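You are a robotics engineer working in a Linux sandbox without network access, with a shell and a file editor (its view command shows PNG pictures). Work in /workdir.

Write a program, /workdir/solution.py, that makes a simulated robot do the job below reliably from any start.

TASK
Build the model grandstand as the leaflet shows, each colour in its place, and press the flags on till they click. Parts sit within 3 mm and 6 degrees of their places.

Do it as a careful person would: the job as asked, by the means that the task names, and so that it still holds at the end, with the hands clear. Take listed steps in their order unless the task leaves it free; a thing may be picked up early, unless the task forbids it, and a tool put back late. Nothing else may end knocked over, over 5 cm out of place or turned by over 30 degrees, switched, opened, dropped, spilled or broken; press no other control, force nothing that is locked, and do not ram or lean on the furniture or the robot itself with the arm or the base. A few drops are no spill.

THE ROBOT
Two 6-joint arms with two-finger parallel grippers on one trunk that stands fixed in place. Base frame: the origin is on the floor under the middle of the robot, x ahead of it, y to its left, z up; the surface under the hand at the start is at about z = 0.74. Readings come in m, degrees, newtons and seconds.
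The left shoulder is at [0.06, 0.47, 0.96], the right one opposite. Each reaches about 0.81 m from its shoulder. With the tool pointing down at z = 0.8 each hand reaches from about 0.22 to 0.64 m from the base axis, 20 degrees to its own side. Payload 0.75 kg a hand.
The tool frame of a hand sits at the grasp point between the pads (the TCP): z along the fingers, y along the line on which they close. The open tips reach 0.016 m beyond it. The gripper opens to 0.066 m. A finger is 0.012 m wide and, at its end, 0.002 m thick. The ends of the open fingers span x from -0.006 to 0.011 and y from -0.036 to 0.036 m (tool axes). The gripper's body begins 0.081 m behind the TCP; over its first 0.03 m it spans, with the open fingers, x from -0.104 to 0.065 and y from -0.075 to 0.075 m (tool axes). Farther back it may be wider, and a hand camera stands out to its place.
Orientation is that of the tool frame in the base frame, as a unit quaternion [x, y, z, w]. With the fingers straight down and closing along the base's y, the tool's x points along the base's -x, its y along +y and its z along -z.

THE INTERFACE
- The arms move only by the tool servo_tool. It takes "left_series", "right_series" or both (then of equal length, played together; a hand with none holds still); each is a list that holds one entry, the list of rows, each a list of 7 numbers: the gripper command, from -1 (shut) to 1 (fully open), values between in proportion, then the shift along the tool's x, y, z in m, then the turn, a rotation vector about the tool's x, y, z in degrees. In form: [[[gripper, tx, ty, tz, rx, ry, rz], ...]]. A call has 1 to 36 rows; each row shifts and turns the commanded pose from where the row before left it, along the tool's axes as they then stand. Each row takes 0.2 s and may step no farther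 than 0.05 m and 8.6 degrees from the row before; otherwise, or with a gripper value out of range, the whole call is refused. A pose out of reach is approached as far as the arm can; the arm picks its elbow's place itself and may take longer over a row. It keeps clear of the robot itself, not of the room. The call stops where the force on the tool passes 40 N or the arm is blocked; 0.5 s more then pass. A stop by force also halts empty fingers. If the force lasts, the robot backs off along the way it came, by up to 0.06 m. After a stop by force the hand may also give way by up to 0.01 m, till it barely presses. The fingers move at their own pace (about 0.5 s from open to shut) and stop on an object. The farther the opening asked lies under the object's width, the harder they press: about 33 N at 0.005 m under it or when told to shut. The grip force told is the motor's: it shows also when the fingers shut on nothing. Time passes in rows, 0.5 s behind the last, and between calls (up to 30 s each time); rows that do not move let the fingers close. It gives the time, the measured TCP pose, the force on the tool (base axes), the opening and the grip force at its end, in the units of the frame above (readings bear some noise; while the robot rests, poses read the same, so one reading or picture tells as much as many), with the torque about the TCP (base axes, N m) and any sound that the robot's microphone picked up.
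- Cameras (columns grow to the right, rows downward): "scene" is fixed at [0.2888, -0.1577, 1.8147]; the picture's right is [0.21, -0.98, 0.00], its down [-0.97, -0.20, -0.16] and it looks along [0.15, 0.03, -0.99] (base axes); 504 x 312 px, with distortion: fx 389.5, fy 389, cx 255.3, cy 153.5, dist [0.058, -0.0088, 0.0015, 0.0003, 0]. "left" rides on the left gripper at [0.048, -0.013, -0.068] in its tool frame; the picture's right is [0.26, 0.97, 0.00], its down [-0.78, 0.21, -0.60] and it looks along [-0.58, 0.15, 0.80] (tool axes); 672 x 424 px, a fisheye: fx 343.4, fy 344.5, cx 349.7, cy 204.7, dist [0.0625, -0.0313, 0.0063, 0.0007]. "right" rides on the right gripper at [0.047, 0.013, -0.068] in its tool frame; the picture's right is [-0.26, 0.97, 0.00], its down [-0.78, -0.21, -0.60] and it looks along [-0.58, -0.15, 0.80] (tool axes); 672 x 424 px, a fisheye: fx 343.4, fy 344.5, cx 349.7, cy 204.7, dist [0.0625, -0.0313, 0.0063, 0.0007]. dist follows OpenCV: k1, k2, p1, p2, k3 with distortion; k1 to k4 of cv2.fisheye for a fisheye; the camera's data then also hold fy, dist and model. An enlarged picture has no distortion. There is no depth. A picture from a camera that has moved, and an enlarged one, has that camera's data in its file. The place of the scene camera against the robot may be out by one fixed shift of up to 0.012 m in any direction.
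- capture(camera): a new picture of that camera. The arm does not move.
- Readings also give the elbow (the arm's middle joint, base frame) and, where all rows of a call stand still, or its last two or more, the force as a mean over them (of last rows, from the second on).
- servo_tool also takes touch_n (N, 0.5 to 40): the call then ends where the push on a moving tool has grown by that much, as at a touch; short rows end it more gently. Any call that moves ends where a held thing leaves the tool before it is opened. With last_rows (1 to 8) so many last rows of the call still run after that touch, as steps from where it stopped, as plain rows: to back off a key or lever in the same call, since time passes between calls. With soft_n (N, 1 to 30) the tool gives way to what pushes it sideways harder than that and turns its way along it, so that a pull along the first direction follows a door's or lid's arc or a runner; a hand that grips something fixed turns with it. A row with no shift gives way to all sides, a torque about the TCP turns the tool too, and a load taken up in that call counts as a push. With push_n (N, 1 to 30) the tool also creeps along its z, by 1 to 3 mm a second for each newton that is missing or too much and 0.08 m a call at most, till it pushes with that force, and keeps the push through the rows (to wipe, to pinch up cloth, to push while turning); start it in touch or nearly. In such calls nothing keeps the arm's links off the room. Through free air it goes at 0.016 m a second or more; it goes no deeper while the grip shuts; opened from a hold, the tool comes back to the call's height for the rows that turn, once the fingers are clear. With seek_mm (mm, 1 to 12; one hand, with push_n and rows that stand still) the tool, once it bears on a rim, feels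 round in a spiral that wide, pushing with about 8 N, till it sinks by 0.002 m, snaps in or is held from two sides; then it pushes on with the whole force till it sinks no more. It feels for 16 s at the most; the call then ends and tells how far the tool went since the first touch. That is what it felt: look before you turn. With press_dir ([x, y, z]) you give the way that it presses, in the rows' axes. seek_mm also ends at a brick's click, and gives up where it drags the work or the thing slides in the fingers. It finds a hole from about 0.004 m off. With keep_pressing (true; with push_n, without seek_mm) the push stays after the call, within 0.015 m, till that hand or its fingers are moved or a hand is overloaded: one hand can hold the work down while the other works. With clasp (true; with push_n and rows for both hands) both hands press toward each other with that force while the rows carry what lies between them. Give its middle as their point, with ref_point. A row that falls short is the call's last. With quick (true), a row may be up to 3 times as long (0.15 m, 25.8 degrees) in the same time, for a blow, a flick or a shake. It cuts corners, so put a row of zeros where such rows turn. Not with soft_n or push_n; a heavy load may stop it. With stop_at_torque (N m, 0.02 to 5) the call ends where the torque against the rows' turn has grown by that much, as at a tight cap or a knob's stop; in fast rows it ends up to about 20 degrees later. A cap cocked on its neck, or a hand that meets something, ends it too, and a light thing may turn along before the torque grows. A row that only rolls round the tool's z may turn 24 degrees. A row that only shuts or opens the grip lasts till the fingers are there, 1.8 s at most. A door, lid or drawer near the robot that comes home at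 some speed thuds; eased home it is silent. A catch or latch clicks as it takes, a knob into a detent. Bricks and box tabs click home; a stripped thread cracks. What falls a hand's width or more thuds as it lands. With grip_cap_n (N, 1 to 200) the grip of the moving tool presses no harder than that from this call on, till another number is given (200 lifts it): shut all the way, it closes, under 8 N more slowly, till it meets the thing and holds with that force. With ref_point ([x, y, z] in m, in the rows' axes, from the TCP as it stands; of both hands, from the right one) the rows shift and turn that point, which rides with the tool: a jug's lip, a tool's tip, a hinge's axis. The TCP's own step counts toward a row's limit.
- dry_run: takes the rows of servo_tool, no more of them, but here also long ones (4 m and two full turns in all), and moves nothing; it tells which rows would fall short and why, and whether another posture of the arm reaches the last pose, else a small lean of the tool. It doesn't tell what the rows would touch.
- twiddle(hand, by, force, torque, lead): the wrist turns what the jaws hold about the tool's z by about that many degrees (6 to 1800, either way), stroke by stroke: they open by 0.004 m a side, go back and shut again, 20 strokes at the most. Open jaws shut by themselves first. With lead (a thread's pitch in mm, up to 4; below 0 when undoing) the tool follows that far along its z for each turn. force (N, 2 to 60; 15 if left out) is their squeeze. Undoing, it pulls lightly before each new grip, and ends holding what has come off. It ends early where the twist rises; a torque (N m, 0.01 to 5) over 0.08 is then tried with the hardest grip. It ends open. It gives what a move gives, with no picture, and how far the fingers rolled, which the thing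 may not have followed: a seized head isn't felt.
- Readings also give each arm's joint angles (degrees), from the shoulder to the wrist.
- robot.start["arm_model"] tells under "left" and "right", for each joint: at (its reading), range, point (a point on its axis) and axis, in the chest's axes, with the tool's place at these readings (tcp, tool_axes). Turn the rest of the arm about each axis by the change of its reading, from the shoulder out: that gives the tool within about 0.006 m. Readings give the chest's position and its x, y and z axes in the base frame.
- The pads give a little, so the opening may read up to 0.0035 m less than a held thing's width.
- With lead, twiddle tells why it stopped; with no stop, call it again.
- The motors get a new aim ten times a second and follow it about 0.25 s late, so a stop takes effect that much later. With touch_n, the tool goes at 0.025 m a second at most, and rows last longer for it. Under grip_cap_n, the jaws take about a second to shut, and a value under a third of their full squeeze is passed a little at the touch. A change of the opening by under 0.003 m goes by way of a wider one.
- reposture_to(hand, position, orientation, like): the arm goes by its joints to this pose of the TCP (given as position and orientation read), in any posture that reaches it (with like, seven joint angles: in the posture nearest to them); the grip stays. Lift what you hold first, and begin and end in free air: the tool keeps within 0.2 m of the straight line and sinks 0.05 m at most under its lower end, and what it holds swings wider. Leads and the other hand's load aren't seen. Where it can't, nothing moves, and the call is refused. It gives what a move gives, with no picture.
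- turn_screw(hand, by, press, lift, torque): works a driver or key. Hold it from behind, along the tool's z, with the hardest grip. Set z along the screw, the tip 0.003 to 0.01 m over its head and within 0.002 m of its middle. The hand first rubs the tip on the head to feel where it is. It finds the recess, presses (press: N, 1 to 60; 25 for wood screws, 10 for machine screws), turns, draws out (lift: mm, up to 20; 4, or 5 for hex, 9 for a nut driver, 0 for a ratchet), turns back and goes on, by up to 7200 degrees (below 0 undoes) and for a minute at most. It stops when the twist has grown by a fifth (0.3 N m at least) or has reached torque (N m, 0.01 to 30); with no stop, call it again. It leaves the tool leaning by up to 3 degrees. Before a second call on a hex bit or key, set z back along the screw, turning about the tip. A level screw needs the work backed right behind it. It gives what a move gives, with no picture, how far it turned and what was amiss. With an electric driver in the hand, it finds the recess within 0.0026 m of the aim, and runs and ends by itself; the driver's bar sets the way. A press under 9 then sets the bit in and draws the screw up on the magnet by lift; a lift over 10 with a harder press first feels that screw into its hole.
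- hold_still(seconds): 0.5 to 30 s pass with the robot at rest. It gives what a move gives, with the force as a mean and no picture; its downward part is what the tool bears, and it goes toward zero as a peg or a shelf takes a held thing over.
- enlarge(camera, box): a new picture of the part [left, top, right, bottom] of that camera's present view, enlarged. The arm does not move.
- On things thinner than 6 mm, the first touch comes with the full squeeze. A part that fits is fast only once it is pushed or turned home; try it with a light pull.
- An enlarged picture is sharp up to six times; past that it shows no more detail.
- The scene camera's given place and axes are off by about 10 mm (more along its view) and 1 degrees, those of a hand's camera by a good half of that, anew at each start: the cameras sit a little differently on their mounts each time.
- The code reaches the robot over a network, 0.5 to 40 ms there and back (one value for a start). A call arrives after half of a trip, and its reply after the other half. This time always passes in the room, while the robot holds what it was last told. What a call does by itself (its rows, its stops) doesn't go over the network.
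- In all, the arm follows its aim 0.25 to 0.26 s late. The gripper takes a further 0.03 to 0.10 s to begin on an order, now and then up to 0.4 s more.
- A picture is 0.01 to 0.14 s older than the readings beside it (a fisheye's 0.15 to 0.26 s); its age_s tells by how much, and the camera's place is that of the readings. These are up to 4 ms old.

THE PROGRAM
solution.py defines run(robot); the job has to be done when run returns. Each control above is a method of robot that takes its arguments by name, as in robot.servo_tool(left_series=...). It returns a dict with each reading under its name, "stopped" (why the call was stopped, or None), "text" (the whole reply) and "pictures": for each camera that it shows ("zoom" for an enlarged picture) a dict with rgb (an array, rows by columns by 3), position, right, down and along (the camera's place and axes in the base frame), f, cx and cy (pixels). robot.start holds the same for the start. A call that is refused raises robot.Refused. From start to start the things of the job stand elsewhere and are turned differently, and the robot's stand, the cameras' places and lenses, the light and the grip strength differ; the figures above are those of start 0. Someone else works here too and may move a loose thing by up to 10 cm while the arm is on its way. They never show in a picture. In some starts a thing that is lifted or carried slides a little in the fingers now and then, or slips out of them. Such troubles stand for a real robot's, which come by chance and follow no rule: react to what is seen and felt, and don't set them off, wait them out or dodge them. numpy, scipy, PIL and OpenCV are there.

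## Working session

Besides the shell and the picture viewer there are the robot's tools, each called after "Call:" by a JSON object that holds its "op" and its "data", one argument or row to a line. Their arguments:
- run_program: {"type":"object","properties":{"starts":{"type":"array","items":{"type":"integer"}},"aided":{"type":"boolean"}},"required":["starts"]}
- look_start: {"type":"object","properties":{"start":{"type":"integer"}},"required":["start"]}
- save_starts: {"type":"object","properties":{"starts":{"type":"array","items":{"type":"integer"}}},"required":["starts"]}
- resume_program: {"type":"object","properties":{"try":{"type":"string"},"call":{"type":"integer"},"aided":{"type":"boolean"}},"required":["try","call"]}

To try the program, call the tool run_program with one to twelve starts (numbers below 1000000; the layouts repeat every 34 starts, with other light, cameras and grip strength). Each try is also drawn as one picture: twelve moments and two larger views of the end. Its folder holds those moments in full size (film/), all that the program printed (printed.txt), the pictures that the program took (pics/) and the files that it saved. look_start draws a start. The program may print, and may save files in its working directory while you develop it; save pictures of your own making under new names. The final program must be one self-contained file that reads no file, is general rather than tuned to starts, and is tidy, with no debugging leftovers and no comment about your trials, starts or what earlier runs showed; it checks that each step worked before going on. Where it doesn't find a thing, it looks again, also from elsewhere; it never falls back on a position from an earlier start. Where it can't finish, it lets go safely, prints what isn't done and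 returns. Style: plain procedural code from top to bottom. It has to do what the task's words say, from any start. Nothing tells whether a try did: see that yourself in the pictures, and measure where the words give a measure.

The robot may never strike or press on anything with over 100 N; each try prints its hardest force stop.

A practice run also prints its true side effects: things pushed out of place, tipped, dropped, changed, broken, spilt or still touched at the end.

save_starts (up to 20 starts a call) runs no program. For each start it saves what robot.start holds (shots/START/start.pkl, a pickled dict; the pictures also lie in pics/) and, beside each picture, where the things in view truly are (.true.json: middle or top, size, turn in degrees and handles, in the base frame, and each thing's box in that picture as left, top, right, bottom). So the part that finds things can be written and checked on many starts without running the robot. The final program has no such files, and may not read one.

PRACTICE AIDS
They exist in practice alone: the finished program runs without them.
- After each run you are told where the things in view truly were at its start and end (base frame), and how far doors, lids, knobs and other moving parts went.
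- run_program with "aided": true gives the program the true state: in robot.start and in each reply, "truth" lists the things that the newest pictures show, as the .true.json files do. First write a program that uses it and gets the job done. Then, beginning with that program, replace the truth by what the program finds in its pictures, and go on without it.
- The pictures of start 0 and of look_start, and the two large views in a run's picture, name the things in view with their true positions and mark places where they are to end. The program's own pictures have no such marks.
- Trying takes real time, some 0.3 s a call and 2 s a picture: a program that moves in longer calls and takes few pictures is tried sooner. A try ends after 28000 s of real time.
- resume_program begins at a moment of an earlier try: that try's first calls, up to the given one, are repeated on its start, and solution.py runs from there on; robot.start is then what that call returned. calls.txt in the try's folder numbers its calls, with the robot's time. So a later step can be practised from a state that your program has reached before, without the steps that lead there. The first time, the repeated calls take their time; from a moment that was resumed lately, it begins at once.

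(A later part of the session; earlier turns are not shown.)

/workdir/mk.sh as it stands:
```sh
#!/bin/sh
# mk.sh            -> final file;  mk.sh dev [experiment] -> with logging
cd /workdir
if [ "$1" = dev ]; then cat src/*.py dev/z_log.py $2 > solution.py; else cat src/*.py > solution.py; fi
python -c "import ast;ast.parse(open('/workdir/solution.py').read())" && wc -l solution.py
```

```bash
cd /workdir && cat src/a_geom.py src/b_fit.py
```

```text
"""Builds the model grandstand.

The hand cameras measure every part by fitting a model of its edges to their
pictures. Each part is gripped, brought over its place, lined up by sight, put
in by touch and checked by sight. Lengths are in metres, angles in degrees and
poses are 4 x 4 matrices.
"""
import functools
import itertools
import re

import cv2
import numpy as np
from scipy import fft
from scipy.linalg import block_diag
from scipy.spatial import ConvexHull
from scipy.spatial.transform import Rotation

MM = 0.001
UP = np.array([0.0, 0.0, 1.0])
RANDOM = np.random.default_rng(0)


# ---------------------------------------------------------------- geometry

def pose(shift=(0, 0, 0), turn=(0, 0, 0)):
    """A pose from a shift and a rotation vector."""
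    T = np.eye(4)
    T[:3, :3] = Rotation.from_rotvec(np.radians(turn)).as_matrix()
    T[:3, 3] = shift
    return T


def inv(T):
    out = np.array(T)
    out[..., :3, :3] = np.swapaxes(T[..., :3, :3], -1, -2)
    out[..., :3, 3:] = -out[..., :3, :3] @ T[..., :3, 3:]
    return out


def moved(T, points):
    return np.asarray(points) @ T[:3, :3].T + T[:3, 3]


def swept(Ts, points):
    """The points as each of many poses carries them."""
    return points @ np.swapaxes(Ts[:, :3, :3], 1, 2) + Ts[:, None, :3, 3]


def raised(T, height):
    T = np.array(T)
    T[..., 2, 3] += height
    return T


def turn_of(T):
    return Rotation.from_matrix(T[:3, :3]).as_rotvec(degrees=True)


def twist_of(T):
    """Shift and rotation vector (radians) of a pose, as six numbers."""
    return np.r_[T[:3, 3], np.radians(turn_of(T))]


def from_twist(x):
    return pose(x[:3], np.degrees(x[3:]))


def unit(v):
    v = np.asarray(v, float)
    return v / np.maximum(np.linalg.norm(v, axis=-1, keepdims=True), 1e-12)


def norm(v):
    return float(np.linalg.norm(v))


def spread(shift_mm, turn_deg):
    """Covariance of a twist, from its standard deviations."""
    return np.diag(np.r_[np.ones(3) * shift_mm * MM, np.radians(np.ones(3) * turn_deg)] ** 2)


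def adjoint(T):
    """Carries a twist from the frame with the pose T into the frame around it."""
    A = np.zeros((6, 6))
    A[:3, :3] = A[3:, 3:] = T[:3, :3]
    A[:3, 3:] = np.cross(T[:3, 3], T[:3, :3].T).T
    return A


def need(condition, trouble):
    if not condition:
        raise RuntimeError(trouble)


# ---------------------------------------------------------------- shapes

def solid(corners_mm):
    """A convex solid: its corners, its faces and its edges with the normals of their two faces."""
    corners = np.asarray(corners_mm, float) * MM
    hull = ConvexHull(corners)
    edges = []
    for i, face in enumerate(hull.simplices):
        for k, j in enumerate(hull.neighbors[i]):
            if j > i and hull.equations[i, :3] @ hull.equations[j, :3] < 0.9995:
                a, b = corners[np.delete(face, k)]
                edges.append((a, b, hull.equations[i, :3], hull.equations[j, :3]))
    _, first = np.unique(hull.equations.round(5) + 0.0, axis=0, return_index=True)
    corners = corners[hull.vertices]
    middle = (corners.min(0) + corners.max(0)) / 2
    return dict(corners=corners, planes=hull.equations[first], edges=edges, middle=middle,
                radius=np.linalg.norm(corners - middle, axis=1).max())


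def ring(x, y, z, half_x, half_y):
    return [(x + i * half_x, y + j * half_y, z) for i, j in ((-1, -1), (1, -1), (1, 1), (-1, 1))]


def box(xs, ys, zs):
    return solid(list(itertools.product(xs, ys, zs)))


def column(x, y, levels):
    """A solid with the rectangular sections (z, half_x, half_y)."""
    return solid([p for z, half_x, half_y in levels for p in ring(x, y, z, half_x, half_y)])


def lathe(x, y, levels, sides=20):
    """A solid with the round sections (z, radius)."""
    angles = np.arange(sides) * 2 * np.pi / sides
    return solid([(x + r * np.cos(a), y + r * np.sin(a), z) for z, r in levels for a in angles])


def loft(*sections):
    """A solid through the rectangles (z, xs, ys)."""
    return solid([(x, y, z) for z, xs, ys in sections for x in xs for y in ys])


def rounded(cores, radius):
    """The hull of balls around the cores."""
    ball = unit([d for d in itertools.product((-1, 0, 1), repeat=3) if any(d)])
    return solid((np.array(cores)[:, None] + radius * ball).reshape(-1, 3))


def pebble(xs, ys, zs, radius):
    return rounded(list(itertools.product(*[(min(v) + radius, max(v) - radius) for v in (xs, ys, zs)])), radius)


def placed(s, T, margin=0.0, paint=None, frail=False):
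    """The solid at a pose, grown by a margin."""
    normals = s["planes"][:, :3] @ T[:3, :3].T
    return dict(corners=moved(T, s["corners"]), middle=moved(T, s["middle"]), radius=s["radius"] + 2 * margin,
                planes=np.c_[normals, s["planes"][:, 3] - normals @ T[:3, 3] - margin], paint=paint, frail=frail)


def skin_of(s, step):
    """Points all over the solid's surface, corners first, about a step apart."""
    points = [s["corners"]]
    points += [np.linspace(a, b, int(np.ceil(norm(b - a) / step)) + 1) for a, b, _, _ in s["edges"]]
    for face in s["corners"][ConvexHull(s["corners"]).simplices]:
        n = int(3 * np.linalg.norm(face - face[[1, 2, 0]], axis=1).max() / step) + 1
        points.append(np.array([(i, j, n - i - j) for i in range(n) for j in range(n - i)]) @ face / n)
    left, kept = np.concatenate(points), []
    while len(left):
        kept.append(left[0])
        left = left[np.linalg.norm(left - left[0], axis=1) > (0.4 if len(kept) <= len(s["corners"]) else 0.8) * step]
    return np.array(kept)


def scattered(solids, count):
    """Random points on the outer faces of the solids, their normals and which solid each lies on."""
    hulls = [ConvexHull(s["corners"]) for s in solids]
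    faces = np.concatenate([hull.points[hull.simplices] for hull in hulls])
    areas = np.linalg.norm(np.cross(faces[:, 1] - faces[:, 0], faces[:, 2] - faces[:, 0]), axis=1)
    ids = np.searchsorted(np.cumsum(areas), (np.arange(count) + 0.5) / count * areas.sum())
    points = np.einsum("ni,nij->nj", RANDOM.dirichlet((1, 1, 1), count), faces[ids])
    normals = np.concatenate([hull.equations[:, :3] for hull in hulls])[ids]
    owners = np.repeat(np.arange(len(hulls)), [len(hull.simplices) for hull in hulls])[ids]
    outer = np.all([depth_in(s, points + 0.2 * MM * normals) < 0 for s in solids], 0)
    return points[outer], normals[outer], owners[outer]


def rim(x, y, z, half_x, half_y, facing=UP):
    """The four edges of a hole in a level face, each with the face's normal and the way to its dark side."""
    corners = np.array(ring(x, y, z, half_x, half_y)) * MM
    ends = np.roll(corners, -1, axis=0)
    return [(a, b, facing, np.cross(UP, unit(b - a))) for a, b in zip(corners, ends)]


def make_model(solids, marks=()):
    """Points along all outer edges of the solids and along the marks on their level faces."""
    lines = [(a, b, n1, n2, np.zeros(3), i) for i, s in enumerate(solids) for a, b, n1, n2 in s["edges"]]
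    lines += [(a, b, facing, facing, dark, -1) for a, b, facing, dark in marks]
    rows = []
    for a, b, n1, n2, dark, owner in lines:
        count = max(1, round(min(norm(b - a) / MM * 1.5, 4 * np.sqrt(norm(b - a) / MM))))
        for t in (np.arange(count) + 0.5) / count:
            rows.append(np.r_[a + t * (b - a), unit(b - a), n1, n2, dark, owner, norm(b - a) / count])
    rows = np.array(rows)
    keep = np.ones(len(rows), bool)
    for i, s in enumerate(solids):
        others = (rows[:, 15] != i) & (rows[:, 15] >= 0)
        for n in (rows[:, 6:9], rows[:, 9:12]):
            keep &= ~(others & (depth_in(s, rows[:, :3] + n * 0.05 * MM) > -0.01 * MM))
    rows = rows[keep]
    crease = (rows[:, 15] < 0) | (np.sum(rows[:, 6:9] * rows[:, 9:12], 1) < 0.6)
    return dict(solids=solids, at=rows[:, :3], way=rows[:, 3:6], n1=rows[:, 6:9], n2=rows[:, 9:12],
                dark=rows[:, 12:15], length=rows[:, 16], crease=crease)


def depth_in(s, points):
    """How deep the points lie in a solid; outside it, minus a lower bound of their distance."""
    return -(points @ s["planes"][:, :3].T + s["planes"][:, 3]).max(-1)


def first_hits(solids, eye, rays, margin=0.0):
    """How far each unit ray from the eye goes till it meets one of the solids, grown by the margin, and which."""
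    far, which = np.full(len(rays), 1e3), np.full(len(rays), -1)
    for k, s in enumerate(solids):
        offset = s["middle"] - eye
        near = np.flatnonzero(offset @ offset - (rays @ offset) ** 2 < (s["radius"] + 2 * abs(margin)) ** 2)
        if len(near):
            start = s["planes"][:, :3] @ eye + s["planes"][:, 3] - margin
            rate = rays[near] @ s["planes"][:, :3].T
            t = -start / np.where(np.abs(rate) < 1e-9, 1e-9, rate)
            enter = np.maximum(np.where(rate < 0, t, 0).max(1), 0)
            hit = enter < np.minimum(np.where(rate >= 0, t, 1e3).min(1), far[near])
            far[near[hit]], which[near[hit]] = enter[hit], k
    return far, which


def shaded(solids, eye, points, margin=0.0):
    """Which of the points the solids, grown by the margin, hide from the eye."""
    return first_hits(solids, eye, unit(points - eye), margin)[0] < np.linalg.norm(points - eye, axis=1)


# ---------------------------------------------------------------- pictures

def to_pixels(pic, P):
    """Pixels of points given in the camera's frame."""
    x, y, z = P[..., 0], P[..., 1], P[..., 2]
    if pic.get("model") == "fisheye":
        r = np.maximum(np.hypot(x, y), 1e-9)
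        angle = np.minimum(np.arctan2(r, z), 1.5)
        k, a2 = pic["dist"], angle * angle
        scale = angle * (1 + a2 * (k[0] + a2 * (k[1] + a2 * (k[2] + a2 * k[3])))) / r
    else:
        scale = 1 / np.maximum(z, 1e-3)
    return np.stack([pic["f"] * x * scale + pic["cx"], pic.get("fy", pic["f"]) * y * scale + pic["cy"]], -1) - 0.5


def to_rays(pic, uv):
    """Unit rays, in the camera's frame, through the pixels."""
    x = (uv[..., 0] + 0.5 - pic["cx"]) / pic["f"]
    y = (uv[..., 1] + 0.5 - pic["cy"]) / pic.get("fy", pic["f"])
    if pic.get("model") != "fisheye":
        return unit(np.stack([x, y, np.ones_like(x)], -1))
    r = np.maximum(np.hypot(x, y), 1e-9)
    k, angle = pic["dist"], r
    for _ in range(8):
        a2 = angle * angle
        angle = r / (1 + a2 * (k[0] + a2 * (k[1] + a2 * (k[2] + a2 * k[3]))))
    return np.stack([x / r * np.sin(angle), y / r * np.sin(angle), np.cos(angle)], -1)


def in_picture(pic, uv, border):
    height, width = pic["rgb"].shape[:2]
    return (uv[..., 0] > border) & (uv[..., 0] < width - 1 - border) & (uv[..., 1] > border) & (uv[..., 1] < height - 1 - border)


def sample(image, uv):
    """The image's values at an (n, m, 2) array of pixels."""
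    uv = uv.astype(np.float32)
    return cv2.remap(image, uv[..., 0], uv[..., 1], cv2.INTER_LINEAR, borderMode=cv2.BORDER_REPLICATE)


# ---------------------------------------------------------------- fitting models to pictures

WAYS = 12


def smooth(pic):
    if "smooth" not in pic:
        pic["smooth"] = cv2.GaussianBlur(pic["rgb"].astype(np.float32), (0, 0), 0.8)
    return pic["smooth"]


def edge_maps(pic, level):
    """How much each pixel, or its neighbourhood of 2 ** level pixels, looks like an edge of each direction."""
    maps = pic.setdefault("edge maps", {})
    if not maps:
        image = cv2.GaussianBlur(smooth(pic), (0, 0), 0.7)
        gx, gy = cv2.Sobel(image, -1, 1, 0, scale=0.125), cv2.Sobel(image, -1, 0, 1, scale=0.125)
        ones = np.ones((1, 3), np.float32)
        xx, yy, xy = cv2.transform(gx * gx, ones), cv2.transform(gy * gy, ones), cv2.transform(gx * gy, ones)
        size, angle = cv2.cartToPolar(xx - yy, 2 * xy)
        size = size / (size + np.float32(30))
        cos, sin = size * np.cos(angle), size * np.sin(angle)
        full = []
        for k in range(WAYS):
            c, s = np.float32(np.cos(2 * np.pi * k / WAYS)), np.float32(np.sin(2 * np.pi * k / WAYS))
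            full.append(np.clip((cos * c + sin * s - 0.6 * size) * 640, 0, 255).astype(np.uint8))
        maps[0] = np.array(full)
    if level not in maps:
        finer = edge_maps(pic, level - 1)
        wide = [cv2.addWeighted(cv2.dilate(m, np.ones((3, 3), np.uint8)), 0.6, m, 0.4, 0) for m in finer]
        maps[level] = np.array([cv2.pyrDown(m) for m in wide])
    return maps[level]


def darkness(pic, level=0):
    maps = pic.setdefault("dark maps", {})
    if level not in maps:
        maps[level] = cv2.pyrDown(darkness(pic, level - 1)) if level else np.clip(np.log(110 / (smooth(pic).max(-1) + 5)), 0, 1)
    return maps[level]


def thinned(ids, most):
    return ids[np.linspace(0, len(ids) - 1, min(len(ids), most)).astype(int)], max(1, len(ids) / most)


def visible_edges(view, model, T, most):
    """The edge points that show in the view (picture, camera pose, solids in the way) if the model has the pose T,
    which of them lie on its contour, and the length of edge that each stands for."""
    pic, camera, blockers = view
    eye = moved(inv(T), camera[:3, 3])
    to_eye = unit(eye - model["at"])
    f1, f2 = np.sum(to_eye * model["n1"], 1), np.sum(to_eye * model["n2"], 1)
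    contour = (f1 > 0) != (f2 > 0)
    P = moved(inv(camera) @ T, model["at"])
    shows = contour | (model["crease"] & (np.minimum(f1, f2) > 0.12))
    shows &= (P[:, 2] > 0.01) & in_picture(pic, to_pixels(pic, P), 3) & (np.abs(np.sum(to_eye * model["way"], 1)) < 0.97)
    ids, thinning = thinned(np.flatnonzero(shows), 3 * most)
    ids = ids[~shaded(model["solids"], eye, model["at"][ids], -0.1 * MM)]
    ids = ids[~shaded(blockers, camera[:3, 3], moved(T, model["at"][ids] + 1.5 * MM * to_eye[ids]))]
    ids, further = thinned(ids, most)
    return ids, contour[ids], model["length"][ids] * thinning * further


def outline(view, model, T, ids, contour):
    """The pixels of edge points, their outward normals, and how they move with a twist of the model."""
    pic, M = view[0], inv(view[1]) @ T
    at = model["at"][ids]
    P = moved(M, at)
    uv = to_pixels(pic, P)
    D = np.stack([(to_pixels(pic, P + 1e-5 * axis) - uv) / 1e-5 for axis in M[:3, :3].T], -1)
    along = np.einsum("nij,nj->ni", D, model["way"][ids])
    normal = unit(along)[:, ::-1] * (1, -1)
    inward = np.where(contour[:, None], -unit(model["n1"][ids] + model["n2"][ids]), model["dark"][ids])
    normal *= np.where(np.einsum("ni,nij,nj->n", normal, D, inward) > 0, -1, 1)[:, None]
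    return dict(uv=uv, normal=normal, J=np.concatenate([D, np.cross(at[:, None], D)], -1), scale=np.linalg.norm(along, axis=1),
                signed=model["dark"][ids].any(1), noise=np.hypot(0.45, 0.1 * MM * pic["f"] / np.linalg.norm(P, axis=1)))


def edge_offsets(pic, seen, reach, black):
    """For each outline point, how far off along its normal the likeliest edge lies, and how clear it is."""
    steps = np.arange(-reach - 1, reach + 1.01, 0.5)
    line = seen["uv"][:, None] + steps[:, None] * seen["normal"][:, None]
    side = (seen["normal"][:, ::-1] * (1, -1))[:, None]
    profile = sum(sample(smooth(pic), line + k * side) for k in (-1.2, 0, 1.2)) / 3
    change = profile[:, 2:] - profile[:, :-2]
    size = np.where(seen["signed"][:, None] & (change.sum(-1) < 0), 0, np.linalg.norm(change, axis=-1))
    if black:
        dark = sample(darkness(pic), line)
        size *= np.clip(0.5 + 10 * (dark[:, :-2] - dark[:, 2:]), 0.1, 1)
    before, middle, after = size[:, :-2], size[:, 1:-1], size[:, 2:]
    clear = middle ** 2 / (middle ** 2 + 40) * (middle >= before) * (middle > after)
    merit = clear * np.sqrt(middle / (size.max(1, keepdims=True) + 1e-6)) * np.exp(-(steps[2:-2] / reach) ** 2)
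    best = merit.argmax(1)
    pick = np.arange(len(best)), best
    shift = 0.25 * (before[pick] - after[pick]) / np.minimum(before[pick] - 2 * middle[pick] + after[pick], -1e-6)
    return steps[2:-2][best] + np.clip(shift, -0.25, 0.25), clear[pick]


def refine(view, model, T, cov, now, reaches, most):
    """Draws the model from the pose `now` onto the nearest edges; T and cov are what was believed before."""
    ids, contour, _ = visible_edges(view, model, now, most)
    if len(ids) < 12:
        return dict(pose=T, cov=cov, score=0.0, count=len(ids), strain=0.0)
    prior = np.linalg.inv(cov)
    for reach in reaches:
        seen = outline(view, model, now, ids, contour)
        reach = round(reach * max(1, np.median(seen["noise"]) / 0.7))
        offset, clear = edge_offsets(view[0], seen, reach, "black" in model)
        J = np.einsum("ni,nij->nj", seen["normal"], seen["J"])
        gap, x = twist_of(inv(now) @ T), np.zeros(6)
        share = min(0.5, 40 / len(ids)) / seen["noise"] ** 2
        for width in reach * np.array([1, 0.7, 0.5, 0.35, 0.35]):
            w = clear * share / (1 + ((offset - J @ x) / width) ** 2) ** 2
            info = J.T @ (J * w[:, None]) + prior
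            x = np.linalg.solve(info, J.T @ (w * offset) + prior @ gap)
        now = now @ from_twist(x)
    match = clear * np.exp(-((offset - J @ x) / (2.2 * seen["noise"])) ** 2)
    gap = twist_of(inv(now) @ T)
    return dict(pose=now, cov=np.linalg.inv(info), score=match.mean(), count=len(ids), strain=gap @ prior @ gap)


def explained(view, model, T):
    """How long the edges of the picture are that the model explains at the pose T, less its own that don't show.
    Each edge of the picture counts only once, and those of a rare direction count most."""
    ids, contour, length = visible_edges(view, model, T, 500)
    if len(ids) < 12:
        return 0.0
    seen = outline(view, model, T, ids, contour)
    offset, clear = edge_offsets(view[0], seen, 2, False)
    match, length = clear * np.exp(-(offset / (2.2 * seen["noise"])) ** 2), length * seen["scale"]
    normal, span = seen["normal"], 2 * np.median(length)
    at = seen["uv"] + offset[:, None] * normal
    across, along = (np.einsum("ijk,ik->ij", at[:, None] - at, way) for way in (normal, normal[:, ::-1] * (1, -1)))
    parallel = (normal @ normal.T) ** 8
    rivals = (parallel * np.exp(-across ** 2) * np.clip(1 - np.abs(along) / span, 0, 1)) @ (match * length) / span
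    return (match / np.maximum(rivals, 1) - 0.5 * (1 - match)) @ (length / (0.15 + parallel @ length / length.sum()))


def search(view, model, T, cov, tries=1500, keep=3):
    """The poses within the prior that best cover edges of the picture, by annealed sampling."""
    ids, contour, _ = visible_edges(view, model, T, 160)
    if len(ids) < 12:
        return []
    pic, seen, root = view[0], outline(view, model, T, ids, contour), np.linalg.cholesky(cov)
    G = (seen["J"] @ root).reshape(-1, 6)
    gains, axes = np.linalg.eigh(G.T @ G / len(ids))
    gains = np.sqrt(np.maximum(gains, 1e-9))
    if gains.max() < 0.7:
        return []
    root, G = root @ axes, (G @ axes).astype(np.float32)
    way = np.round(np.arctan2(seen["normal"][:, 1], seen["normal"][:, 0]) / np.pi * WAYS).astype(int) % WAYS
    Z = RANDOM.normal(size=(2 * tries, 6))
    for stage, level in enumerate(np.repeat(np.arange(int(np.clip(np.log2(gains.max() / 2), 0, 3)), -1, -1), 2)):
        if stage:
            Z = Z[RANDOM.choice(len(Z), tries, p=chance)]
            Z = Z + RANDOM.normal(size=Z.shape) * np.minimum(2.0 ** level / gains, 0.5) * RANDOM.uniform(0.1, 1, (tries, 1))
        maps = edge_maps(pic, level)
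        uv = ((Z.astype(np.float32) @ G.T).reshape(len(Z), -1, 2) + seen["uv"].astype(np.float32)) / 2 ** level
        u, v = np.moveaxis(np.clip((uv + 0.5).astype(int), 0, np.array(maps.shape[:0:-1]) - 1), -1, 0)
        merit = maps[way, v, u].mean(1) / 255 - 0.004 * np.sum(Z * Z, 1)
        if "black" in model:
            dark, out = darkness(pic, level), 1.5 * seen["normal"]
            merit += 2 * (sample(dark, uv - out) - sample(dark, uv + out)).mean(1)
        chance = 1 / (np.argsort(np.argsort(-merit)) + 0.02 * tries) ** 2
        chance /= chance.sum()
    found = []
    for z in Z[np.argsort(-merit)[:tries // 2]]:
        if len(found) < keep and all(norm((z - other) * gains) > 3 for other in found):
            found.append(z)
    return [T @ from_twist(root @ z) for z in found]


def fit(view, model, T, cov, around=None):
    """The pose of the model, known roughly as T with the covariance cov, that best matches the view."""
    around = cov if around is None else around
    rough = [refine(view, model, T, around, start, (4, 2), 200) for start in [T] + search(view, model, T, around)]
    best = max(rough, key=lambda r: r["score"] - 0.003 * r["strain"])
    return refine(view, model, T, cov, best["pose"], (3, 2, 2), 500)
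```

```bash
cd /workdir && cat src/e_world.py
```

```text
# ---------------------------------------------------------------- what is believed about the world
# Every thing has a pose in its parent's frame. One Kalman filter holds the errors of all these poses and of the arms.

FRICTION = np.array([0.16, 0.82, 0.28, 0.14, 0.14, 0.12])
WOBBLE = spread(1.8, 0.45)
SNUG = spread(0.2, 0.5)
CREEP = spread((0.2, 0.2, 0), (0, 0, 0.05))


def add_thing(world, parent, local, cov, **fields):
    first = len(world["cov"])
    world["cov"] = block_diag(world["cov"], cov)
    thing = dict(parent=parent, local=local, slot=slice(first, first + len(cov)), gain=np.eye(6), **fields)
    world["things"].append(thing)
    return thing


def place(thing):
    return thing["local"] if thing["parent"] is None else place(thing["parent"]) @ thing["local"]


def levers(world, thing):
    """The twist of a thing, in the robot's frame, per unit of each error."""
    H = np.zeros((6, len(world["cov"])))
    while thing is not None:
        H[:, thing["slot"]] = adjoint(place(thing)) @ thing["gain"]
        thing = thing["parent"]
    return H


def relative(world, thing, other):
    """The twist of a thing against another, in its own frame, per unit of each error."""
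    return adjoint(inv(place(thing))) @ (levers(world, thing) - levers(world, other))


def loosen(world, thing, cov):
    world["cov"][thing["slot"], thing["slot"]] += cov


def assume(world, thing, parent, local, cov):
    """Gives a thing a new pose and forgets the old one."""
    thing.update(parent=parent, local=local)
    world["cov"][thing["slot"]] = world["cov"][:, thing["slot"]] = 0
    loosen(world, thing, cov)


def attach(world, thing, parent):
    """From now on the thing moves with another parent."""
    F = np.eye(len(world["cov"]))
    F[thing["slot"]] = relative(world, thing, parent)
    world["cov"] = F @ world["cov"] @ F.T
    thing.update(local=inv(place(parent)) @ place(thing), parent=parent)


def spread_about(frame, shift_mm, turn_deg):
    """The covariance of a thing's twist, from standard deviations in a frame that has a pose in the thing's."""
    return adjoint(frame) @ spread(shift_mm, turn_deg) @ adjoint(frame).T


def locate(arm):
    """Sets the arm's pose, and how it depends on the arm's errors, from the joint readings."""
    arm["local"] = true_tool(arm, arm["errors"])
    steps = [inv(arm["local"]) @ true_tool(arm, arm["errors"] + step) for step in np.eye(13) * 1e-5]
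    arm["gain"] = np.array([twist_of(step) for step in steps]).T / 1e-5


def note(world, arm, reply):
    """Takes in a reply. What the arm's errors don't explain about the hand's pose fades as it moves on."""
    before, hand = arm["local"], arm["hand"]
    arm["reading"] = tool_reading(reply, arm["name"])
    arm["joints"], arm["width"] = joints_for(arm, arm["reading"])[0], reply[arm["name"] + "_width"]
    locate(arm)
    step = inv(before) @ arm["local"]
    kept = np.exp(-norm(step[:3, 3]) / 0.25 - norm(turn_of(step)) / 60 - 0.002)
    hand["local"] = from_twist(kept * twist_of(hand["local"]))
    world["cov"][hand["slot"]] *= kept
    world["cov"][:, hand["slot"]] *= kept
    loosen(world, hand, (1 - kept ** 2) * WOBBLE)


def add_arm(world, start, name):
    cov = np.diag(np.r_[[0.005] * 3, 1.0, 1.5, 1.5, 2.5, 2.5, 4, [0.7] * 4] ** 2)
    arm = add_thing(world, None, tool_reading(start, name), cov, errors=np.zeros(13), grip=1.0, held=None, grasp=None,
                    **arm_build(start, name))
    arm["lag"], arm["lag doubt"] = np.c_[np.zeros(6), FRICTION], np.array([np.diag([0.1, 0.2 * f]) ** 2 for f in FRICTION])
    mount = inv(tool_reading(start, name)) @ camera_reading(start["pictures"][name])
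    arm["hand"] = add_thing(world, arm, np.eye(4), WOBBLE)
    arm["camera"] = add_thing(world, arm["hand"], mount, spread((4, 4, 8), 0.6), white=np.array([0.04, -0.09, 5.1]))
    note(world, arm, start)
    arm["command"] = forward(arm, arm["joints"] + droop(arm, arm["joints"]))[0]
    return arm


def add_parts(world):
    """The parts in the leaflet's order, each with its place, and with its stand where it has one."""
    plate, parts = world["plate"], []

    def add(name, shape, paint, support, goal, stand=None, after=(), clicks=False):
        parts.append(add_thing(world, world["kit"], pose(np.r_[stand or (0, 0), MAT] * MM), spread(0.3, 1), name=name, shape=shape,
                               paint=paint, support=support, goal=pose(np.array(goal) * MM), after=after, clicks=clicks,
                               known=bool(stand), built=False, clicked=False, hints=[], steps=0, lay=np.eye(4), tried=np.eye(4), failed=[]))
        return parts[-1]

    frame, figure, board, post, flag = frame_shape(), figure_shape(), panel_shape(46, 32), post_shape(), flag_shape()
    for y, stand, name in zip(SLOTS[::-1], FRAME_STANDS, ("left", "middle", "right")):
        add(name + " frame", frame, "wood", plate, (0, y, -SINK), stand)
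    pegs = (-40, 40, -20)
    rows = [add(paint + " row", row_shape(pegs[k]), paint, plate, (26 * k - 26, 0, 28 + 17 * k - SINK), after=parts[:3])
            for k, paint in enumerate(("red", "white", "blue"))]
    for row, peg, paint in zip(rows, pegs, ("yellow", "green", "orange")):
        add(paint + " figure", figure, paint, row, (0, peg, 9), after=[row])
    add("wall", panel_shape(97, 100), "teal", plate, (53, 0, -SINK), WALL_STAND)
    for paint, y, stand in zip(("yellow", "green"), (51, -51), BOARD_STANDS):
        add(paint + " board", board, paint, plate, (-53, y, -SINK), stand)
    for corner, stand, name in zip(CORNERS, POST_STANDS, ("back left", "front left", "back right", "front right")):
        add(name + " post", post, "white", plate, (*corner, -SINK), stand)
    roof = add("roof", roof_shape(), "red", plate, (0, 0, 112 - SINK), after=parts[:])
    for y, name in ((81, "left"), (-81, "right")):
        add(name + " flag", flag, "white", roof, (0, y, 4), after=[roof], clicks=True)
    return parts


def make_world(robot):
    world = dict(robot=robot, cov=np.zeros((0, 0)), things=[], pull=0.0, room=room_solids(),
                 trunk=box((-150, 168), (-560, 560), (600, 890)), link=box((-38, 38), (-38, 38), (-30, 330)))
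    world["arms"] = [add_arm(world, robot.start, name) for name in ("left", "right")]
    world["kit"] = add_thing(world, None, pose((0, 0, TABLE_TOP - TABLE * MM)), np.zeros((6, 6)),
                             name="kit", shape=kit_shape(), known=False)
    world["plate"] = add_thing(world, world["kit"], np.eye(4), CREEP, name="base plate", shape=plate_shape(), known=True)
    world["parts"] = add_parts(world)
    world["leaflet"] = add_thing(world, world["kit"], pose(np.array([180, 0, TABLE + 2]) * MM, (0, -62, 0)), np.zeros((6, 6)),
                                 name="leaflet", shape=leaflet_shape(), known=True)
    return world


def other_arm(world, arm):
    return world["arms"][arm is world["arms"][0]]


def gripper_solids(T, width, margin=0.0):
    return [placed(piece, T @ pose((0, side * width / 2, 0)), margin) for piece, side, _ in gripper()]


def arm_solids(world, arm, T, margin=0.0):
    """The gripper and the two links of an arm whose tool has the pose T."""
    _, elbow, wrist, axes = forward(arm, joints_for(arm, T)[0])
    solids = gripper_solids(T, arm["width"], margin)
    for a, b in ((arm["shoulder"], elbow), (elbow, wrist)):
        z = unit(b - a)
        solids.append(placed(world["link"], poses(np.c_[np.cross(axes[0], z), axes[0], z], a), margin))
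    return solids


def obstacles(world, *without):
    """All that is known to stand around, the arms apart."""
    if not world["kit"]["known"]:
        return [world["trunk"], box((150, 900), (-700, 700), (700, 880))]
    solids = [placed(world["trunk"], np.eye(4))] + [placed(s, place(world["kit"]), 0, paint) for s, paint in zip(world["room"], ("wood", "any"))]
    for thing in [world["kit"], world["plate"], world["leaflet"]] + world["parts"]:
        if thing["known"] and not any(thing is other for other in without):
            T, shape = place(thing), thing["shape"]
            frail = shape.get("frail") and not thing["built"]
            solids += [placed(s, T, 0, thing["paint"] if paint == "own" else paint, frail) for s, paint in zip(shape["bulk"], shape["paints"])]
    return solids


def standing(world, solids):
    """Those of the solids that rise above the mat."""
    floor = place(world["kit"])[2, 3] + (MAT + 2) * MM
    return [s for s in solids if s["corners"][:, 2].max() > floor]


# ---------------------------------------------------------------- looking

def take_picture(world, arm, point=None, half=None):
    """A picture by the arm's camera: whole, or enlarged to about `half` on all sides of a point."""
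    if point is None:
        pic = world["robot"].capture(camera=arm["name"])["pictures"][arm["name"]]
    else:
        whole, P = world["robot"].start["pictures"][arm["name"]], moved(inv(place(arm["camera"])), point)
        size = np.array(whole["rgb"].shape[1::-1])
        half = np.clip(half / norm(P) * whole["f"], 45, size[1] / 2 - 1)
        middle = np.clip(to_pixels(whole, P), half, size - half)
        frame = [int(v) for v in np.r_[middle - half, middle + half]]
        pic = world["robot"].enlarge(camera=arm["name"], box=frame)["pictures"]["zoom"]
    return dict(pic, camera=arm["camera"])


def view_of(world, pic, thing):
    """The picture, its camera's pose, and what may hide the thing in it."""
    blockers = standing(world, obstacles(world, thing)) if world["kit"]["known"] else []
    for arm in world["arms"]:
        if pic["camera"] is arm["camera"]:
            blockers += gripper_solids(place(arm["hand"]), arm["width"], 0.7 * MM)[:8]
        else:
            blockers += arm_solids(world, arm, place(arm["hand"]), 1.5 * MM)
    return pic, place(pic["camera"]), blockers


def spread_in(world, thing, camera):
    """How the thing's twist against a camera depends on the errors, and its covariance."""
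    H = relative(world, thing, camera)
    return H, H @ world["cov"] @ H.T + spread(0.04, 0.02)


def match(world, thing, pic, around=None):
    """Fits the thing to the picture, within what is believed about its pose and the camera's."""
    H, prior = spread_in(world, thing, pic["camera"])
    result = fit(view_of(world, pic, thing), thing["shape"], place(thing), prior, around)
    return dict(result, H=H, prior=prior, seen=inv(place(pic["camera"])) @ result["pose"])


def correct(world, change):
    """Takes a change of all the errors into the poses."""
    for thing in world["things"]:
        if "errors" in thing:
            thing["errors"] = thing["errors"] + change[thing["slot"]]
            locate(thing)
        else:
            thing["local"] = thing["local"] @ from_twist(change[thing["slot"]])


def learn(world, thing, camera, result):
    """The Kalman update by a fit."""
    gain = world["cov"] @ result["H"].T @ np.linalg.inv(result["prior"])
    for _ in range(2):
        correct(world, gain @ twist_of(inv(place(thing)) @ place(camera) @ result["seen"]))
    cov = world["cov"] - gain @ (result["prior"] - result["cov"]) @ gain.T
    world["cov"] = (cov + cov.T) / 2


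def learn_height(world, part, point, rise):
    """The Kalman update by a touch, which shows a point of the part to lie so much higher over its support."""
    up = place(part)[2, :3]
    h = np.r_[up, np.cross(point, up)] @ relative(world, part, part["support"])
    gain = world["cov"] @ h / (h @ world["cov"] @ h + (0.15 * MM) ** 2)
    correct(world, gain * rise)
    world["cov"] = world["cov"] - np.outer(gain, h @ world["cov"])


def weigh(world, sightings, doubts):
    """Takes in sightings of one moment, each a thing and a picture. If one fits badly, they are tried again with each
    doubt: things with more spread of their poses. A try counts by the edges that it matches beyond chance, less a
    handicap for straying from what was believed, which is small for a loose part. Gives the fits of the best try."""
    def belief():
        return world["cov"].copy(), [dict(each) for each in world["things"]]

    def believe(cov, things):
        world["cov"] = cov.copy()
        for each, fields in zip(world["things"], things):
            each.update(fields)

    def attempt(order):
        results = []
        for thing, pic in order:
            result = match(world, thing, pic)
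            if result["count"] >= 30:
                results.append(dict(result, thing=thing, pic=pic, weight=min(result["count"], 200)))
                if result["score"] > 0.4:
                    learn(world, thing, pic["camera"], result)
        gaps = [twist_of(inv(place(thing)) @ place(pic["camera"]) @ seen) for (thing, pic), seen in zip(sightings, expected)]
        strain = max(gap @ np.linalg.solve(prior, gap) for gap, prior in zip(gaps, priors))
        return dict(results=results, matched=sum(result["weight"] * (result["score"] - 0.35) for result in results),
                    weight=sum(result["weight"] for result in results), handicap=firmness * np.log1p(min(strain, 1500) / 10), belief=belief())

    def merit(one):
        return one["matched"] / max(first["weight"], one["weight"], 100) - one["handicap"]

    firmness = 0.05 if sightings[0][0].get("built", True) else 0.003
    expected = [inv(place(pic["camera"])) @ place(thing) for thing, pic in sightings]
    priors = [spread_in(world, thing, pic["camera"])[1] for thing, pic in sightings]
    before = belief()
    best = first = attempt(sightings)
    for doubt in doubts:
        if any(result["score"] < 0.6 or result["strain"] > 25 for result in best["results"]):
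            shown = [(result["thing"], result["pic"]) for result in first["results"]]
            for k in range(len(shown)):
                believe(*before)
                for thing, cov in doubt:
                    loosen(world, thing, cov)
                other = attempt(shown[k:] + shown[:k])
                best = other if other["matched"] > 0 and merit(other) > merit(best) + 0.04 * (best is first) else best
    believe(*best["belief"])
    return best["results"]


def observe(world, thing, pics, doubt=None):
    """Measures a thing in pictures. Gives how well it fits, from 0 to 1, or None where too little of it shows."""
    results = weigh(world, [(thing, pic) for pic in pics], [] if doubt is None else [[(thing, doubt)]])
    return np.mean([result["score"] for result in results]) if results else None


def find_plate(world, pic):
    """Searches a picture for the base plate all around its believed place, in case it has been pushed far."""
    plate, doubt = world["plate"], spread((12, 12, 2), (0.6, 0.6, 5))
    view, steps = view_of(world, pic, plate), np.linspace(-0.09, 0.09, 7)
    fits = [fit(view, plate["shape"], place(plate) @ pose((x, y, 0)), doubt) for x in steps for y in steps]
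    best = max(fits, key=lambda result: explained(view, plate["shape"], result["pose"]))
    if best["score"] > 0.6 and best["count"] > 200:
        flat = twist_of(inv(place(world["kit"])) @ best["pose"]) * (1, 1, 0, 0, 0, 1)
        assume(world, plate, world["kit"], from_twist(flat), spread((3, 3, 0), (0, 0, 1)))
        observe(world, plate, [pic])


def observe_kit(world, pic, *built):
    """Measures the base plate, the mat and some built parts, first the one that shows most. The plate may have slid."""
    plate, hand = world["plate"], (pic["camera"]["parent"], spread(5, 1.2))
    things = sorted((plate, world["kit"], *built),
                    key=lambda thing: -len(visible_edges(view_of(world, pic, thing), thing["shape"], place(thing), 500)[0]))
    results = weigh(world, [(thing, pic) for thing in things], [[hand], [hand, (plate, spread((7, 7, 0), (0, 0, 2)))]])
    if any(result["thing"] is plate and result["count"] > 200 and result["score"] < 0.33 for result in results):
        find_plate(world, take_picture(world, pic["camera"]["parent"]["parent"]))


def observe_fingers(world, arm, pic):
    """Finds the camera's place on the hand from the outline of the open fingers."""
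    hand, camera = arm["hand"], arm["camera"]
    H = relative(world, hand, camera)
    prior = H @ world["cov"] @ H.T + spread((0.7, 0.2, 0.7), 0.2)
    result = fit((pic, place(camera), []), finger_tips(arm["width"]), place(hand), prior)
    if result["score"] > 0.5:
        learn(world, hand, camera, dict(result, H=H, prior=prior, seen=inv(place(camera)) @ result["pose"]))
    return result["score"] > 0.5
```

```bash
cd /workdir && cat src/h_find.py
```

```text
# ---------------------------------------------------------------- finding things by their paint

PAINTS = dict(  # log(red / green) and log(blue / green) against the base plate, and the range of brightness
    mat=(-0.23, 0.17, 0.25, 0.85), wood=(0.19, -0.27, 0.35, 2), white=(0, 0.01, 0.55, 2), navy=(-0.05, 0.18, 0.05, 0.5),
    red=(0.68, -0.02, 0.3, 2), blue=(-0.32, 0.46, 0.4, 2), teal=(-0.41, 0.03, 0.2, 0.85), green=(-0.5, -0.37, 0.2, 1),
    yellow=(0.18, -0.82, 0.25, 2), orange=(0.52, -0.53, 0.3, 2))


def tints(rgb):
    """For each pixel log(red / green), log(blue / green) and the log of its brightness."""
    logs = np.log(rgb + 6)
    return np.stack([logs[..., 0] - logs[..., 1], logs[..., 2] - logs[..., 1], logs.max(-1)], -1)


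def from_above(view, T, half, step):
    """The picture laid onto the plane z = 0 of the pose T, out to `half` along x and y, and where it shows."""
    pic, camera, blockers = view
    xs, ys = (np.arange(-round(h / step), round(h / step) + 1) * step for h in half)
    points = moved(T, np.stack(np.meshgrid(xs, ys, [0.0], indexing="ij"), -1)[:, :, 0])
    uv = to_pixels(pic, moved(inv(camera), points))
    shows = in_picture(pic, uv, 2)
    shows[shows] = ~shaded(blockers, camera[:3, 3], points[shows] + 2 * MM * UP, 1.5 * MM)
    return tints(sample(smooth(pic), uv)), shows, points


def plate_guesses(view):
    """The poses at which a patch like the base plate is most clearly lighter and less blue than what is around it."""
    step, found = 4 * MM, []
    tint, shows, points = from_above(view, pose((0.5, 0, TABLE_TOP - TABLE * MM)), (0.4, 0.5), step)
    green = tint[..., 2] - tint[..., :2].max(-1).clip(0)
    maps = np.dstack([green, tint[..., 0] - tint[..., 1], shows]).astype(np.float32) * shows[..., None]
    grid = np.stack(np.mgrid[-42:43, -42:43], -1) * step
    for yaw in range(-45, 46, 5):
        beyond = (np.abs(grid @ about(2, yaw)[:2, :2]) - (0.066, 0.126)).max(-1)
        inside, around = (cv2.filter2D(maps, -1, mask / mask.sum(), borderType=cv2.BORDER_CONSTANT)
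                          for mask in (beyond < 0, (beyond > 0) & (beyond < 0.02)))
        contrast = inside[..., :2] / (inside[..., 2:] + 1e-4) - around[..., :2] / (around[..., 2:] + 1e-4)
        scores = contrast.clip(0, (1, 0.45)).prod(-1) * (inside[..., 2] * around[..., 2]).clip(0, 0.25)
        for _ in range(3):
            middle = points.reshape(-1, 3)[scores.argmax()]
            found.append((scores.max(), pose(middle, (0, 0, yaw))))
            scores[np.linalg.norm(points - middle, axis=-1) < 0.025] = 0
    return [T for _, T in sorted(found, key=lambda each: -each[0])[:12]]


def find_kit(world, arm):
    """Looks for the light base plate on the blue mat. Gives whether it was found."""
    kit, shape, pic = world["kit"], world["plate"]["shape"], take_picture(world, arm)
    if not observe_fingers(world, arm, pic):
        return False
    view, doubt = view_of(world, pic, kit), spread((8, 8, 15), (2.5, 2.5, 3))
    best = max(plate_guesses(view), key=lambda T: explained(view, shape, fit(view, shape, T, doubt)["pose"]))
    assume(world, kit, None, best, spread((100, 100, 2), (0.05, 0.05, 10)))
    result = match(world, world["plate"], pic, doubt)
    kit["known"] = result["score"] > 0.65 and result["count"] > 150
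    if kit["known"]:
        learn(world, world["plate"], arm["camera"], result)
    return kit["known"]


def look(world, arm):
    """A whole picture, in which the kit shows the camera where it is, and what the bare plate's white is like."""
    pic = take_picture(world, arm)
    observe_kit(world, pic)
    tint, shows, _ = from_above(view_of(world, pic, world["plate"]), place(world["plate"]), (0.045, 0.12), 5 * MM)
    if shows.sum() > 150 and not any(part["built"] for part in world["parts"]):
        arm["camera"]["white"] = 0.4 * arm["camera"]["white"] + 0.6 * np.median(tint[shows], 0)
    return pic


def find_leaflet(world, arm):
    """Measures where the leaflet stands behind the mat, so that the arms keep off it."""
    leaflet, pic = world["leaflet"], look(world, arm)
    view, usual = view_of(world, pic, leaflet), leaflet["local"]
    doubt = spread_about(poses(usual[:3, :3].T, 0), (12, 12, 1), (0.1, 0.7, 4))
    best = max((fit(view, leaflet["shape"], place(world["kit"]) @ pose((0, y, 0)) @ usual, doubt)
                for y in np.arange(-0.1, 0.11, 0.02)), key=lambda result: result["score"])
    if best["score"] > 0.5:
        leaflet["local"] = inv(place(world["kit"])) @ best["pose"]


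def get_bearings(world):
    """Finds the kit, and shows it to each camera in several postures, which tells the errors of the arms."""
    for arm in world["arms"]:
        travel(world, arm, home(arm))
    for arm, y in itertools.product(world["arms"][::-1], (0.1, 0.2, 0.0)):
        if not world["kit"]["known"]:
            travel(world, arm, aimed((0.40, -y * arm["side"], 1.04), 0, -10))
            find_kit(world, arm)
    need(world["kit"]["known"], "the base plate is not to be seen")
    for arm in world["arms"][::-1]:
        side, fingers_seen = arm["side"], False
        for x, y, z, yaw, tilt in ((-0.05, 0.08, 0.24, 0, 0), (-0.03, 0.07, 0.17, 35, 15), (0, 0.08, 0.16, 90, 20),
                                   (-0.06, 0.1, 0.16, -30, 5), (-0.1, 0.05, 0.14, 20, 40)):
            T = aimed(moved(place(world["kit"]), (x, -y * side, z)), yaw * side, tilt)
            for _ in range(30):
                if joints_for(arm, T)[1] < 8:
                    T = pose(0.01 * unit(arm["shoulder"] - T[:3, 3]) * (1, 1, 0)) @ T
            travel(world, arm, T)
            fingers_seen = fingers_seen or observe_fingers(world, arm, take_picture(world, arm))
            look(world, arm)
        need(fingers_seen, f"the {arm['name']} camera doesn't show its fingers")
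        if arm["name"] == "right":
            find_leaflet(world, arm)
        travel(world, arm, home(arm))


def go_and_see(world, arm, points, distance, slopes, solids=(), across=()):
    """Takes the arm to where its camera sees the points well. Gives whether it could."""
    views, _ = viewpoints(world, arm, points, distance, slopes, surroundings(world, arm) + list(solids), across)
    for T in views[:40:8]:
        way = route(world, arm, T)
        if way is not None:
            drive(world, arm, way)
            set_fingers(world, arm, OPEN)
            return True
    return False


def on_table(world, pic, part, T, half, step):
    """The same, leaving out what is known to be something else and what lies beyond the table."""
    view = view_of(world, pic, part)
    tint, shows, points = from_above(view, T, half, step)
    eye, at = moved(inv(place(world["kit"])), view[1][:3, 3]), moved(inv(place(world["kit"])), points)
    at = eye + (at - eye) * (TABLE * MM - eye[2]) / (at[..., 2:] - eye[2])
    shows &= (at[..., 0] > -0.222) & (np.abs(at[..., 1]) < 0.595)
    white = [s for s in view[2] if s["paint"] in ("white", "any") and s["corners"][:, 2].max() > T[2, 3] + 1.5 * MM]
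    shows[shows] = ~shaded(white, view[1][:3, 3], moved(place(world["kit"]), at[shows]), 3 * MM)
    return tint, shows, points


def paint_maps(tint, camera, paints):
    """How much each pixel looks like each of the paints rather than like any other, from -1 to 1."""
    tint, off = tint - camera["white"].astype(np.float32), {}
    for paint, (red, blue, darkest, lightest) in PAINTS.items():
        colour = np.hypot(tint[..., 0] - red, tint[..., 1] - blue) / (0.12 + 0.22 * norm((red, blue)))
        shade = np.maximum(np.log(darkest) - tint[..., 2], tint[..., 2] - np.log(lightest)).clip(0) / 0.25
        off[paint] = np.hypot(colour, shade)
    return np.dstack([np.clip(np.min([off[k] for k in off if k not in (paint, "teal")], 0).clip(0, 3) - off[paint], -1, 1)
                      for paint in paints]).astype(np.float32)


def paints_of(part):
    """A part's own paint and its other one."""
    return [part["paint"], next((paint for paint in part["shape"]["paints"] if paint != "own"), part["paint"])]


def ground(world, point):
    """The height, in the kit's frame, of the plate, the mat or the table under a point of that frame."""
    solids = placed(world["plate"]["shape"]["solids"][0], world["plate"]["local"]), world["kit"]["shape"]["solids"][0]
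    return next((s["corners"][:, 2].max() for s in solids if depth_in(s, np.r_[point[:2], s["middle"][2]]) > 0), TABLE * MM)


def silhouette(shape, T, eye, step, size):
    """How a part at the pose T shows on the plane z = 0: masks of its own paint, its other paint and its rim."""
    label = np.zeros((2 * size + 1, 2 * size + 1), np.uint8)
    for s, paint in sorted(zip(shape["bulk"], shape["paints"]), key=lambda item: -norm(moved(T, item[0]["middle"]) - eye)):
        rays = moved(T, s["corners"]) - eye
        flat = (eye - rays * eye[2] / rays[:, 2:])[:, 1::-1] / step + size
        cv2.fillConvexPoly(label, cv2.convexHull(np.round(flat * 8).astype(np.int32)), 1 + (paint != "own"), shift=3)
    around = (cv2.dilate(label, np.ones((9, 9), np.uint8)) > 0) & (cv2.dilate(label, np.ones((3, 3), np.uint8)) == 0)
    return np.dstack([label == 1, label == 2, -2.5 * around]).astype(np.float32)


def guess_poses(world, pic, part, spot, reach):
    """The poses of a part, lying within reach of a spot in the kit's frame, that best explain the paints in
    the picture: a list of (share of the part's paint seen, pose), and a function that rates any pose so."""
    shape = part["shape"]
    floor = place(world["kit"]) @ pose(np.r_[spot[:2], ground(world, spot)])
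    eye, step = moved(inv(floor), place(pic["camera"])[:3, 3]), np.clip(shape["radius"] / 22, 0.8 * MM, 3 * MM)
    size = int(shape["radius"] * (1 + 1.5 * norm(eye[:2]) / eye[2] * (shape["radius"] < 0.07)) / step) + 6
    tint, shows, _ = on_table(world, pic, part, floor, [size * step + reach] * 2, step)
    maps = paint_maps(tint, pic["camera"], paints_of(part)) * shows[..., None]
    if "flag" in part["name"]:  # the black squares of its cloth count as white
        maps = cv2.morphologyEx(maps, cv2.MORPH_CLOSE, np.ones((5, 5), np.uint8))
    maps = np.dstack([maps * np.float32([1, 0.6]), maps[..., 0].clip(0)])
    found, padded, shifts = [], [fft.next_fast_len(len(maps), True)] * 2, len(maps) - 2 * size
    spectrum = fft.rfft2(np.moveaxis(maps, -1, 0), padded)
    for rest, yaw in itertools.product(shape["rests"], np.arange(0, 360, 15 if shape["radius"] < 0.04 else 6)):
        T = poses(about(2, yaw), 0) @ rest
        masks = silhouette(shape, T, eye, step, size)
        scores = fft.irfft2((spectrum * fft.rfft2(np.moveaxis(masks, -1, 0), padded).conj()).sum(0), padded)[:shifts, :shifts]
        shift = (np.array(np.unravel_index(scores.argmax(), scores.shape)) - len(scores) // 2) * step
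        found.append((scores.max() * (1 + 0.15 * (T[2, 2] > 0.9)), masks[..., :2].sum(), floor @ poses(np.eye(3), np.r_[shift, 0]) @ T))
    area, best = np.mean([f[1] for f in found]), []
    for score, _, T in sorted(found, key=lambda f: -f[0])[:40]:
        if len(best) < 6 and all(norm(turn_of(inv(T) @ other @ pose(turn=(0, 0, turn)))) > 40 for _, other in best for turn in shape["turns"]):
            best.append((score / area, T))
    return best, lambda T: (maps * silhouette(shape, inv(floor) @ T, eye, step, len(maps) // 2)).sum() / area


def find_cloth(world, pic, part):
    """A flag's foot and pole look the same from all sides: turns it about the pole till its cloth fits too.
    Gives whether that changes much."""
    view, shape, before = view_of(world, pic, part), part["shape"], place(part)
    Ts = [fit(view, shape, before @ pose(turn=(0, 0, turn)), spread(0.3, (0.5, 0.5, 8)))["pose"] for turn in range(0, 360, 20)]
    merits = [explained(view, shape, T) for T in Ts]
    turn = turn_of(inv(before) @ Ts[np.argmax(merits)])[2]
    turned = abs(turn) > 8 and max(merits) > merits[0] + 0.15 * abs(merits[0])
    if turned:
        assume(world, part, part["parent"], part["local"] @ pose(turn=(0, 0, turn)), spread(1.5, 2))
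        observe(world, part, [pic])
    return turned


def pin_down(world, pic, part, spot):
    """Finds the pose of a part near a spot by its paints and its edges; it lies neither in the ground nor in
    another thing. Gives whether it is there."""
    shape, view, kit = part["shape"], view_of(world, pic, part), place(world["kit"])
    guesses, rate = guess_poses(world, pic, part, spot, 26 * MM)
    fits, long, slim = [], shape["radius"] > 0.04, np.ptp(shape["corners"], axis=0) > 1.9 * shape["radius"]
    for share, T in guesses:
        if share > max(0.05, guesses[0][0] - 0.3):
            level = poses((inv(T) @ kit)[:3, :3], shape["middle"])
            doubt = spread_about(pose(shape["middle"]), 3 + 5 * slim, 2.5 + 7.5 * slim) if long else spread_about(level, (3, 3, 2), 7)
            result = fit(view, shape, T, doubt)
            T = result["pose"]
            sunk = max(ground(world, corner) - corner[2] for corner in moved(inv(kit) @ T, shape["corners"]))
            if all(depth_in(s, moved(T, shape["bulk"][0]["middle"])) < 0 for s in view[2]):
                fits.append(dict(result, doubt=doubt, painted=rate(T), explains=explained(view, shape, T),
                                 unlikely=0.005 * result["strain"] - 0.1 * T[2, 2] + 0.1 * max(sunk / MM - 3, 0)))
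    most = max([result["explains"] for result in fits] + [50])
    best = max(fits, default=None, key=lambda r: r["explains"] / most + 0.5 * r["painted"] - r["unlikely"])
    if not best or best["count"] < 60 or best["painted"] < (0.42 if long else 0.08):
        return False
    if best["score"] < (0.6 if "flag" in part["name"] else max(0.42, 0.56 - 0.5 * best["painted"])):
        return False
    assume(world, part, world["kit"], inv(kit) @ best["pose"], best["doubt"])
    part["known"] = True
    learn(world, part, pic["camera"], match(world, part, pic, spread(0.1, 0.1)))
    if "flag" in part["name"]:
        find_cloth(world, pic, part)
    return True


def blobs(paint, radius):
    """How much each pixel of a paint map stands out as a blob of about this radius, rather than as a line or an area."""
    blurred = cv2.GaussianBlur(paint, (0, 0), 0.2 * radius)
    shifts = np.round(1.1 * radius * about(2, np.arange(0, 180, 10.0))[:, :2, 0]).astype(int)
    lines = np.max([np.minimum(np.roll(blurred, shift, (0, 1)), np.roll(blurred, -shift, (0, 1))) for shift in shifts], 0)
    return blurred - np.maximum(lines, cv2.GaussianBlur(paint, (0, 0), 0.6 * radius))


def spot_parts(world, arm, parts):
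    """Looks for the parts, the large ones first, in what the arm's camera shows from where it is."""
    pic, kit, step = look(world, arm), place(world["kit"]), 2 * MM
    for part in sorted(parts, key=lambda part: -part["shape"]["radius"]):
        radius = part["shape"]["radius"]
        tint, shows, points = on_table(world, pic, part, kit @ pose((0.02, 0, (MAT + 6) * MM)), (0.25, 0.59), step)
        peaks = blobs(paint_maps(tint, arm["camera"], [part["paint"]])[..., 0].clip(0) * shows, radius / step)
        for _ in range(4):
            spot, peak = points.reshape(-1, 3)[peaks.argmax()], peaks.max()
            if peak < 0.08 or part["known"]:
                break
            peaks[np.linalg.norm(points - spot, axis=-1) < radius] = 0
            share, T = guess_poses(world, pic, part, moved(inv(kit), spot), 0.7 * radius)[0][0]
            if share > (0.45 if radius > 0.04 else 0.08 - 0.35 * peak):
                middle = moved(T, part["shape"]["middle"])
                close = take_picture(world, arm, middle, 1.1 * radius + 15 * MM)
                if not pin_down(world, close, part, moved(inv(kit), middle)):
                    part["hints"].append(moved(inv(kit), middle))
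            elif share > 0.25:
                part["hints"].append(moved(inv(kit), spot))


def survey(world, wanted):
    """Looks over the table, from ever new sides, till the wanted parts and all other loose ones are found."""
    patches = (("right", (-210, -70), (-230, 60)), ("left", (-210, 130), (140, 420)), ("right", (-210, -30), (-540, -200)),
               ("right", (0, 190), (-520, -160)), ("left", (-210, 130), (-120, 140)))
    sights = [[] for _ in patches]
    for distance in (0.36, 0.3, 0.25):
        for (name, xs, ys), before in zip(patches, sights):
            missing = [part for part in world["parts"] if not part["known"]]
            if not any(part is each for part in missing for each in wanted):
                return
            arm = world["arms"][name == "right"]
            points = moved(place(world["kit"]), np.array(list(itertools.product(np.linspace(*xs, 5), np.linspace(*ys, 7), [MAT + 15]))) * MM)
            if go_and_see(world, arm, points, distance, (75, 88, 60, 48), [], before):
                before.append(unit(points.mean(0) - place(arm["camera"])[:3, 3]))
                spot_parts(world, arm, missing)
```

```bash
cd /workdir && ./mk.sh dev
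```

```text
2735 solution.py
```

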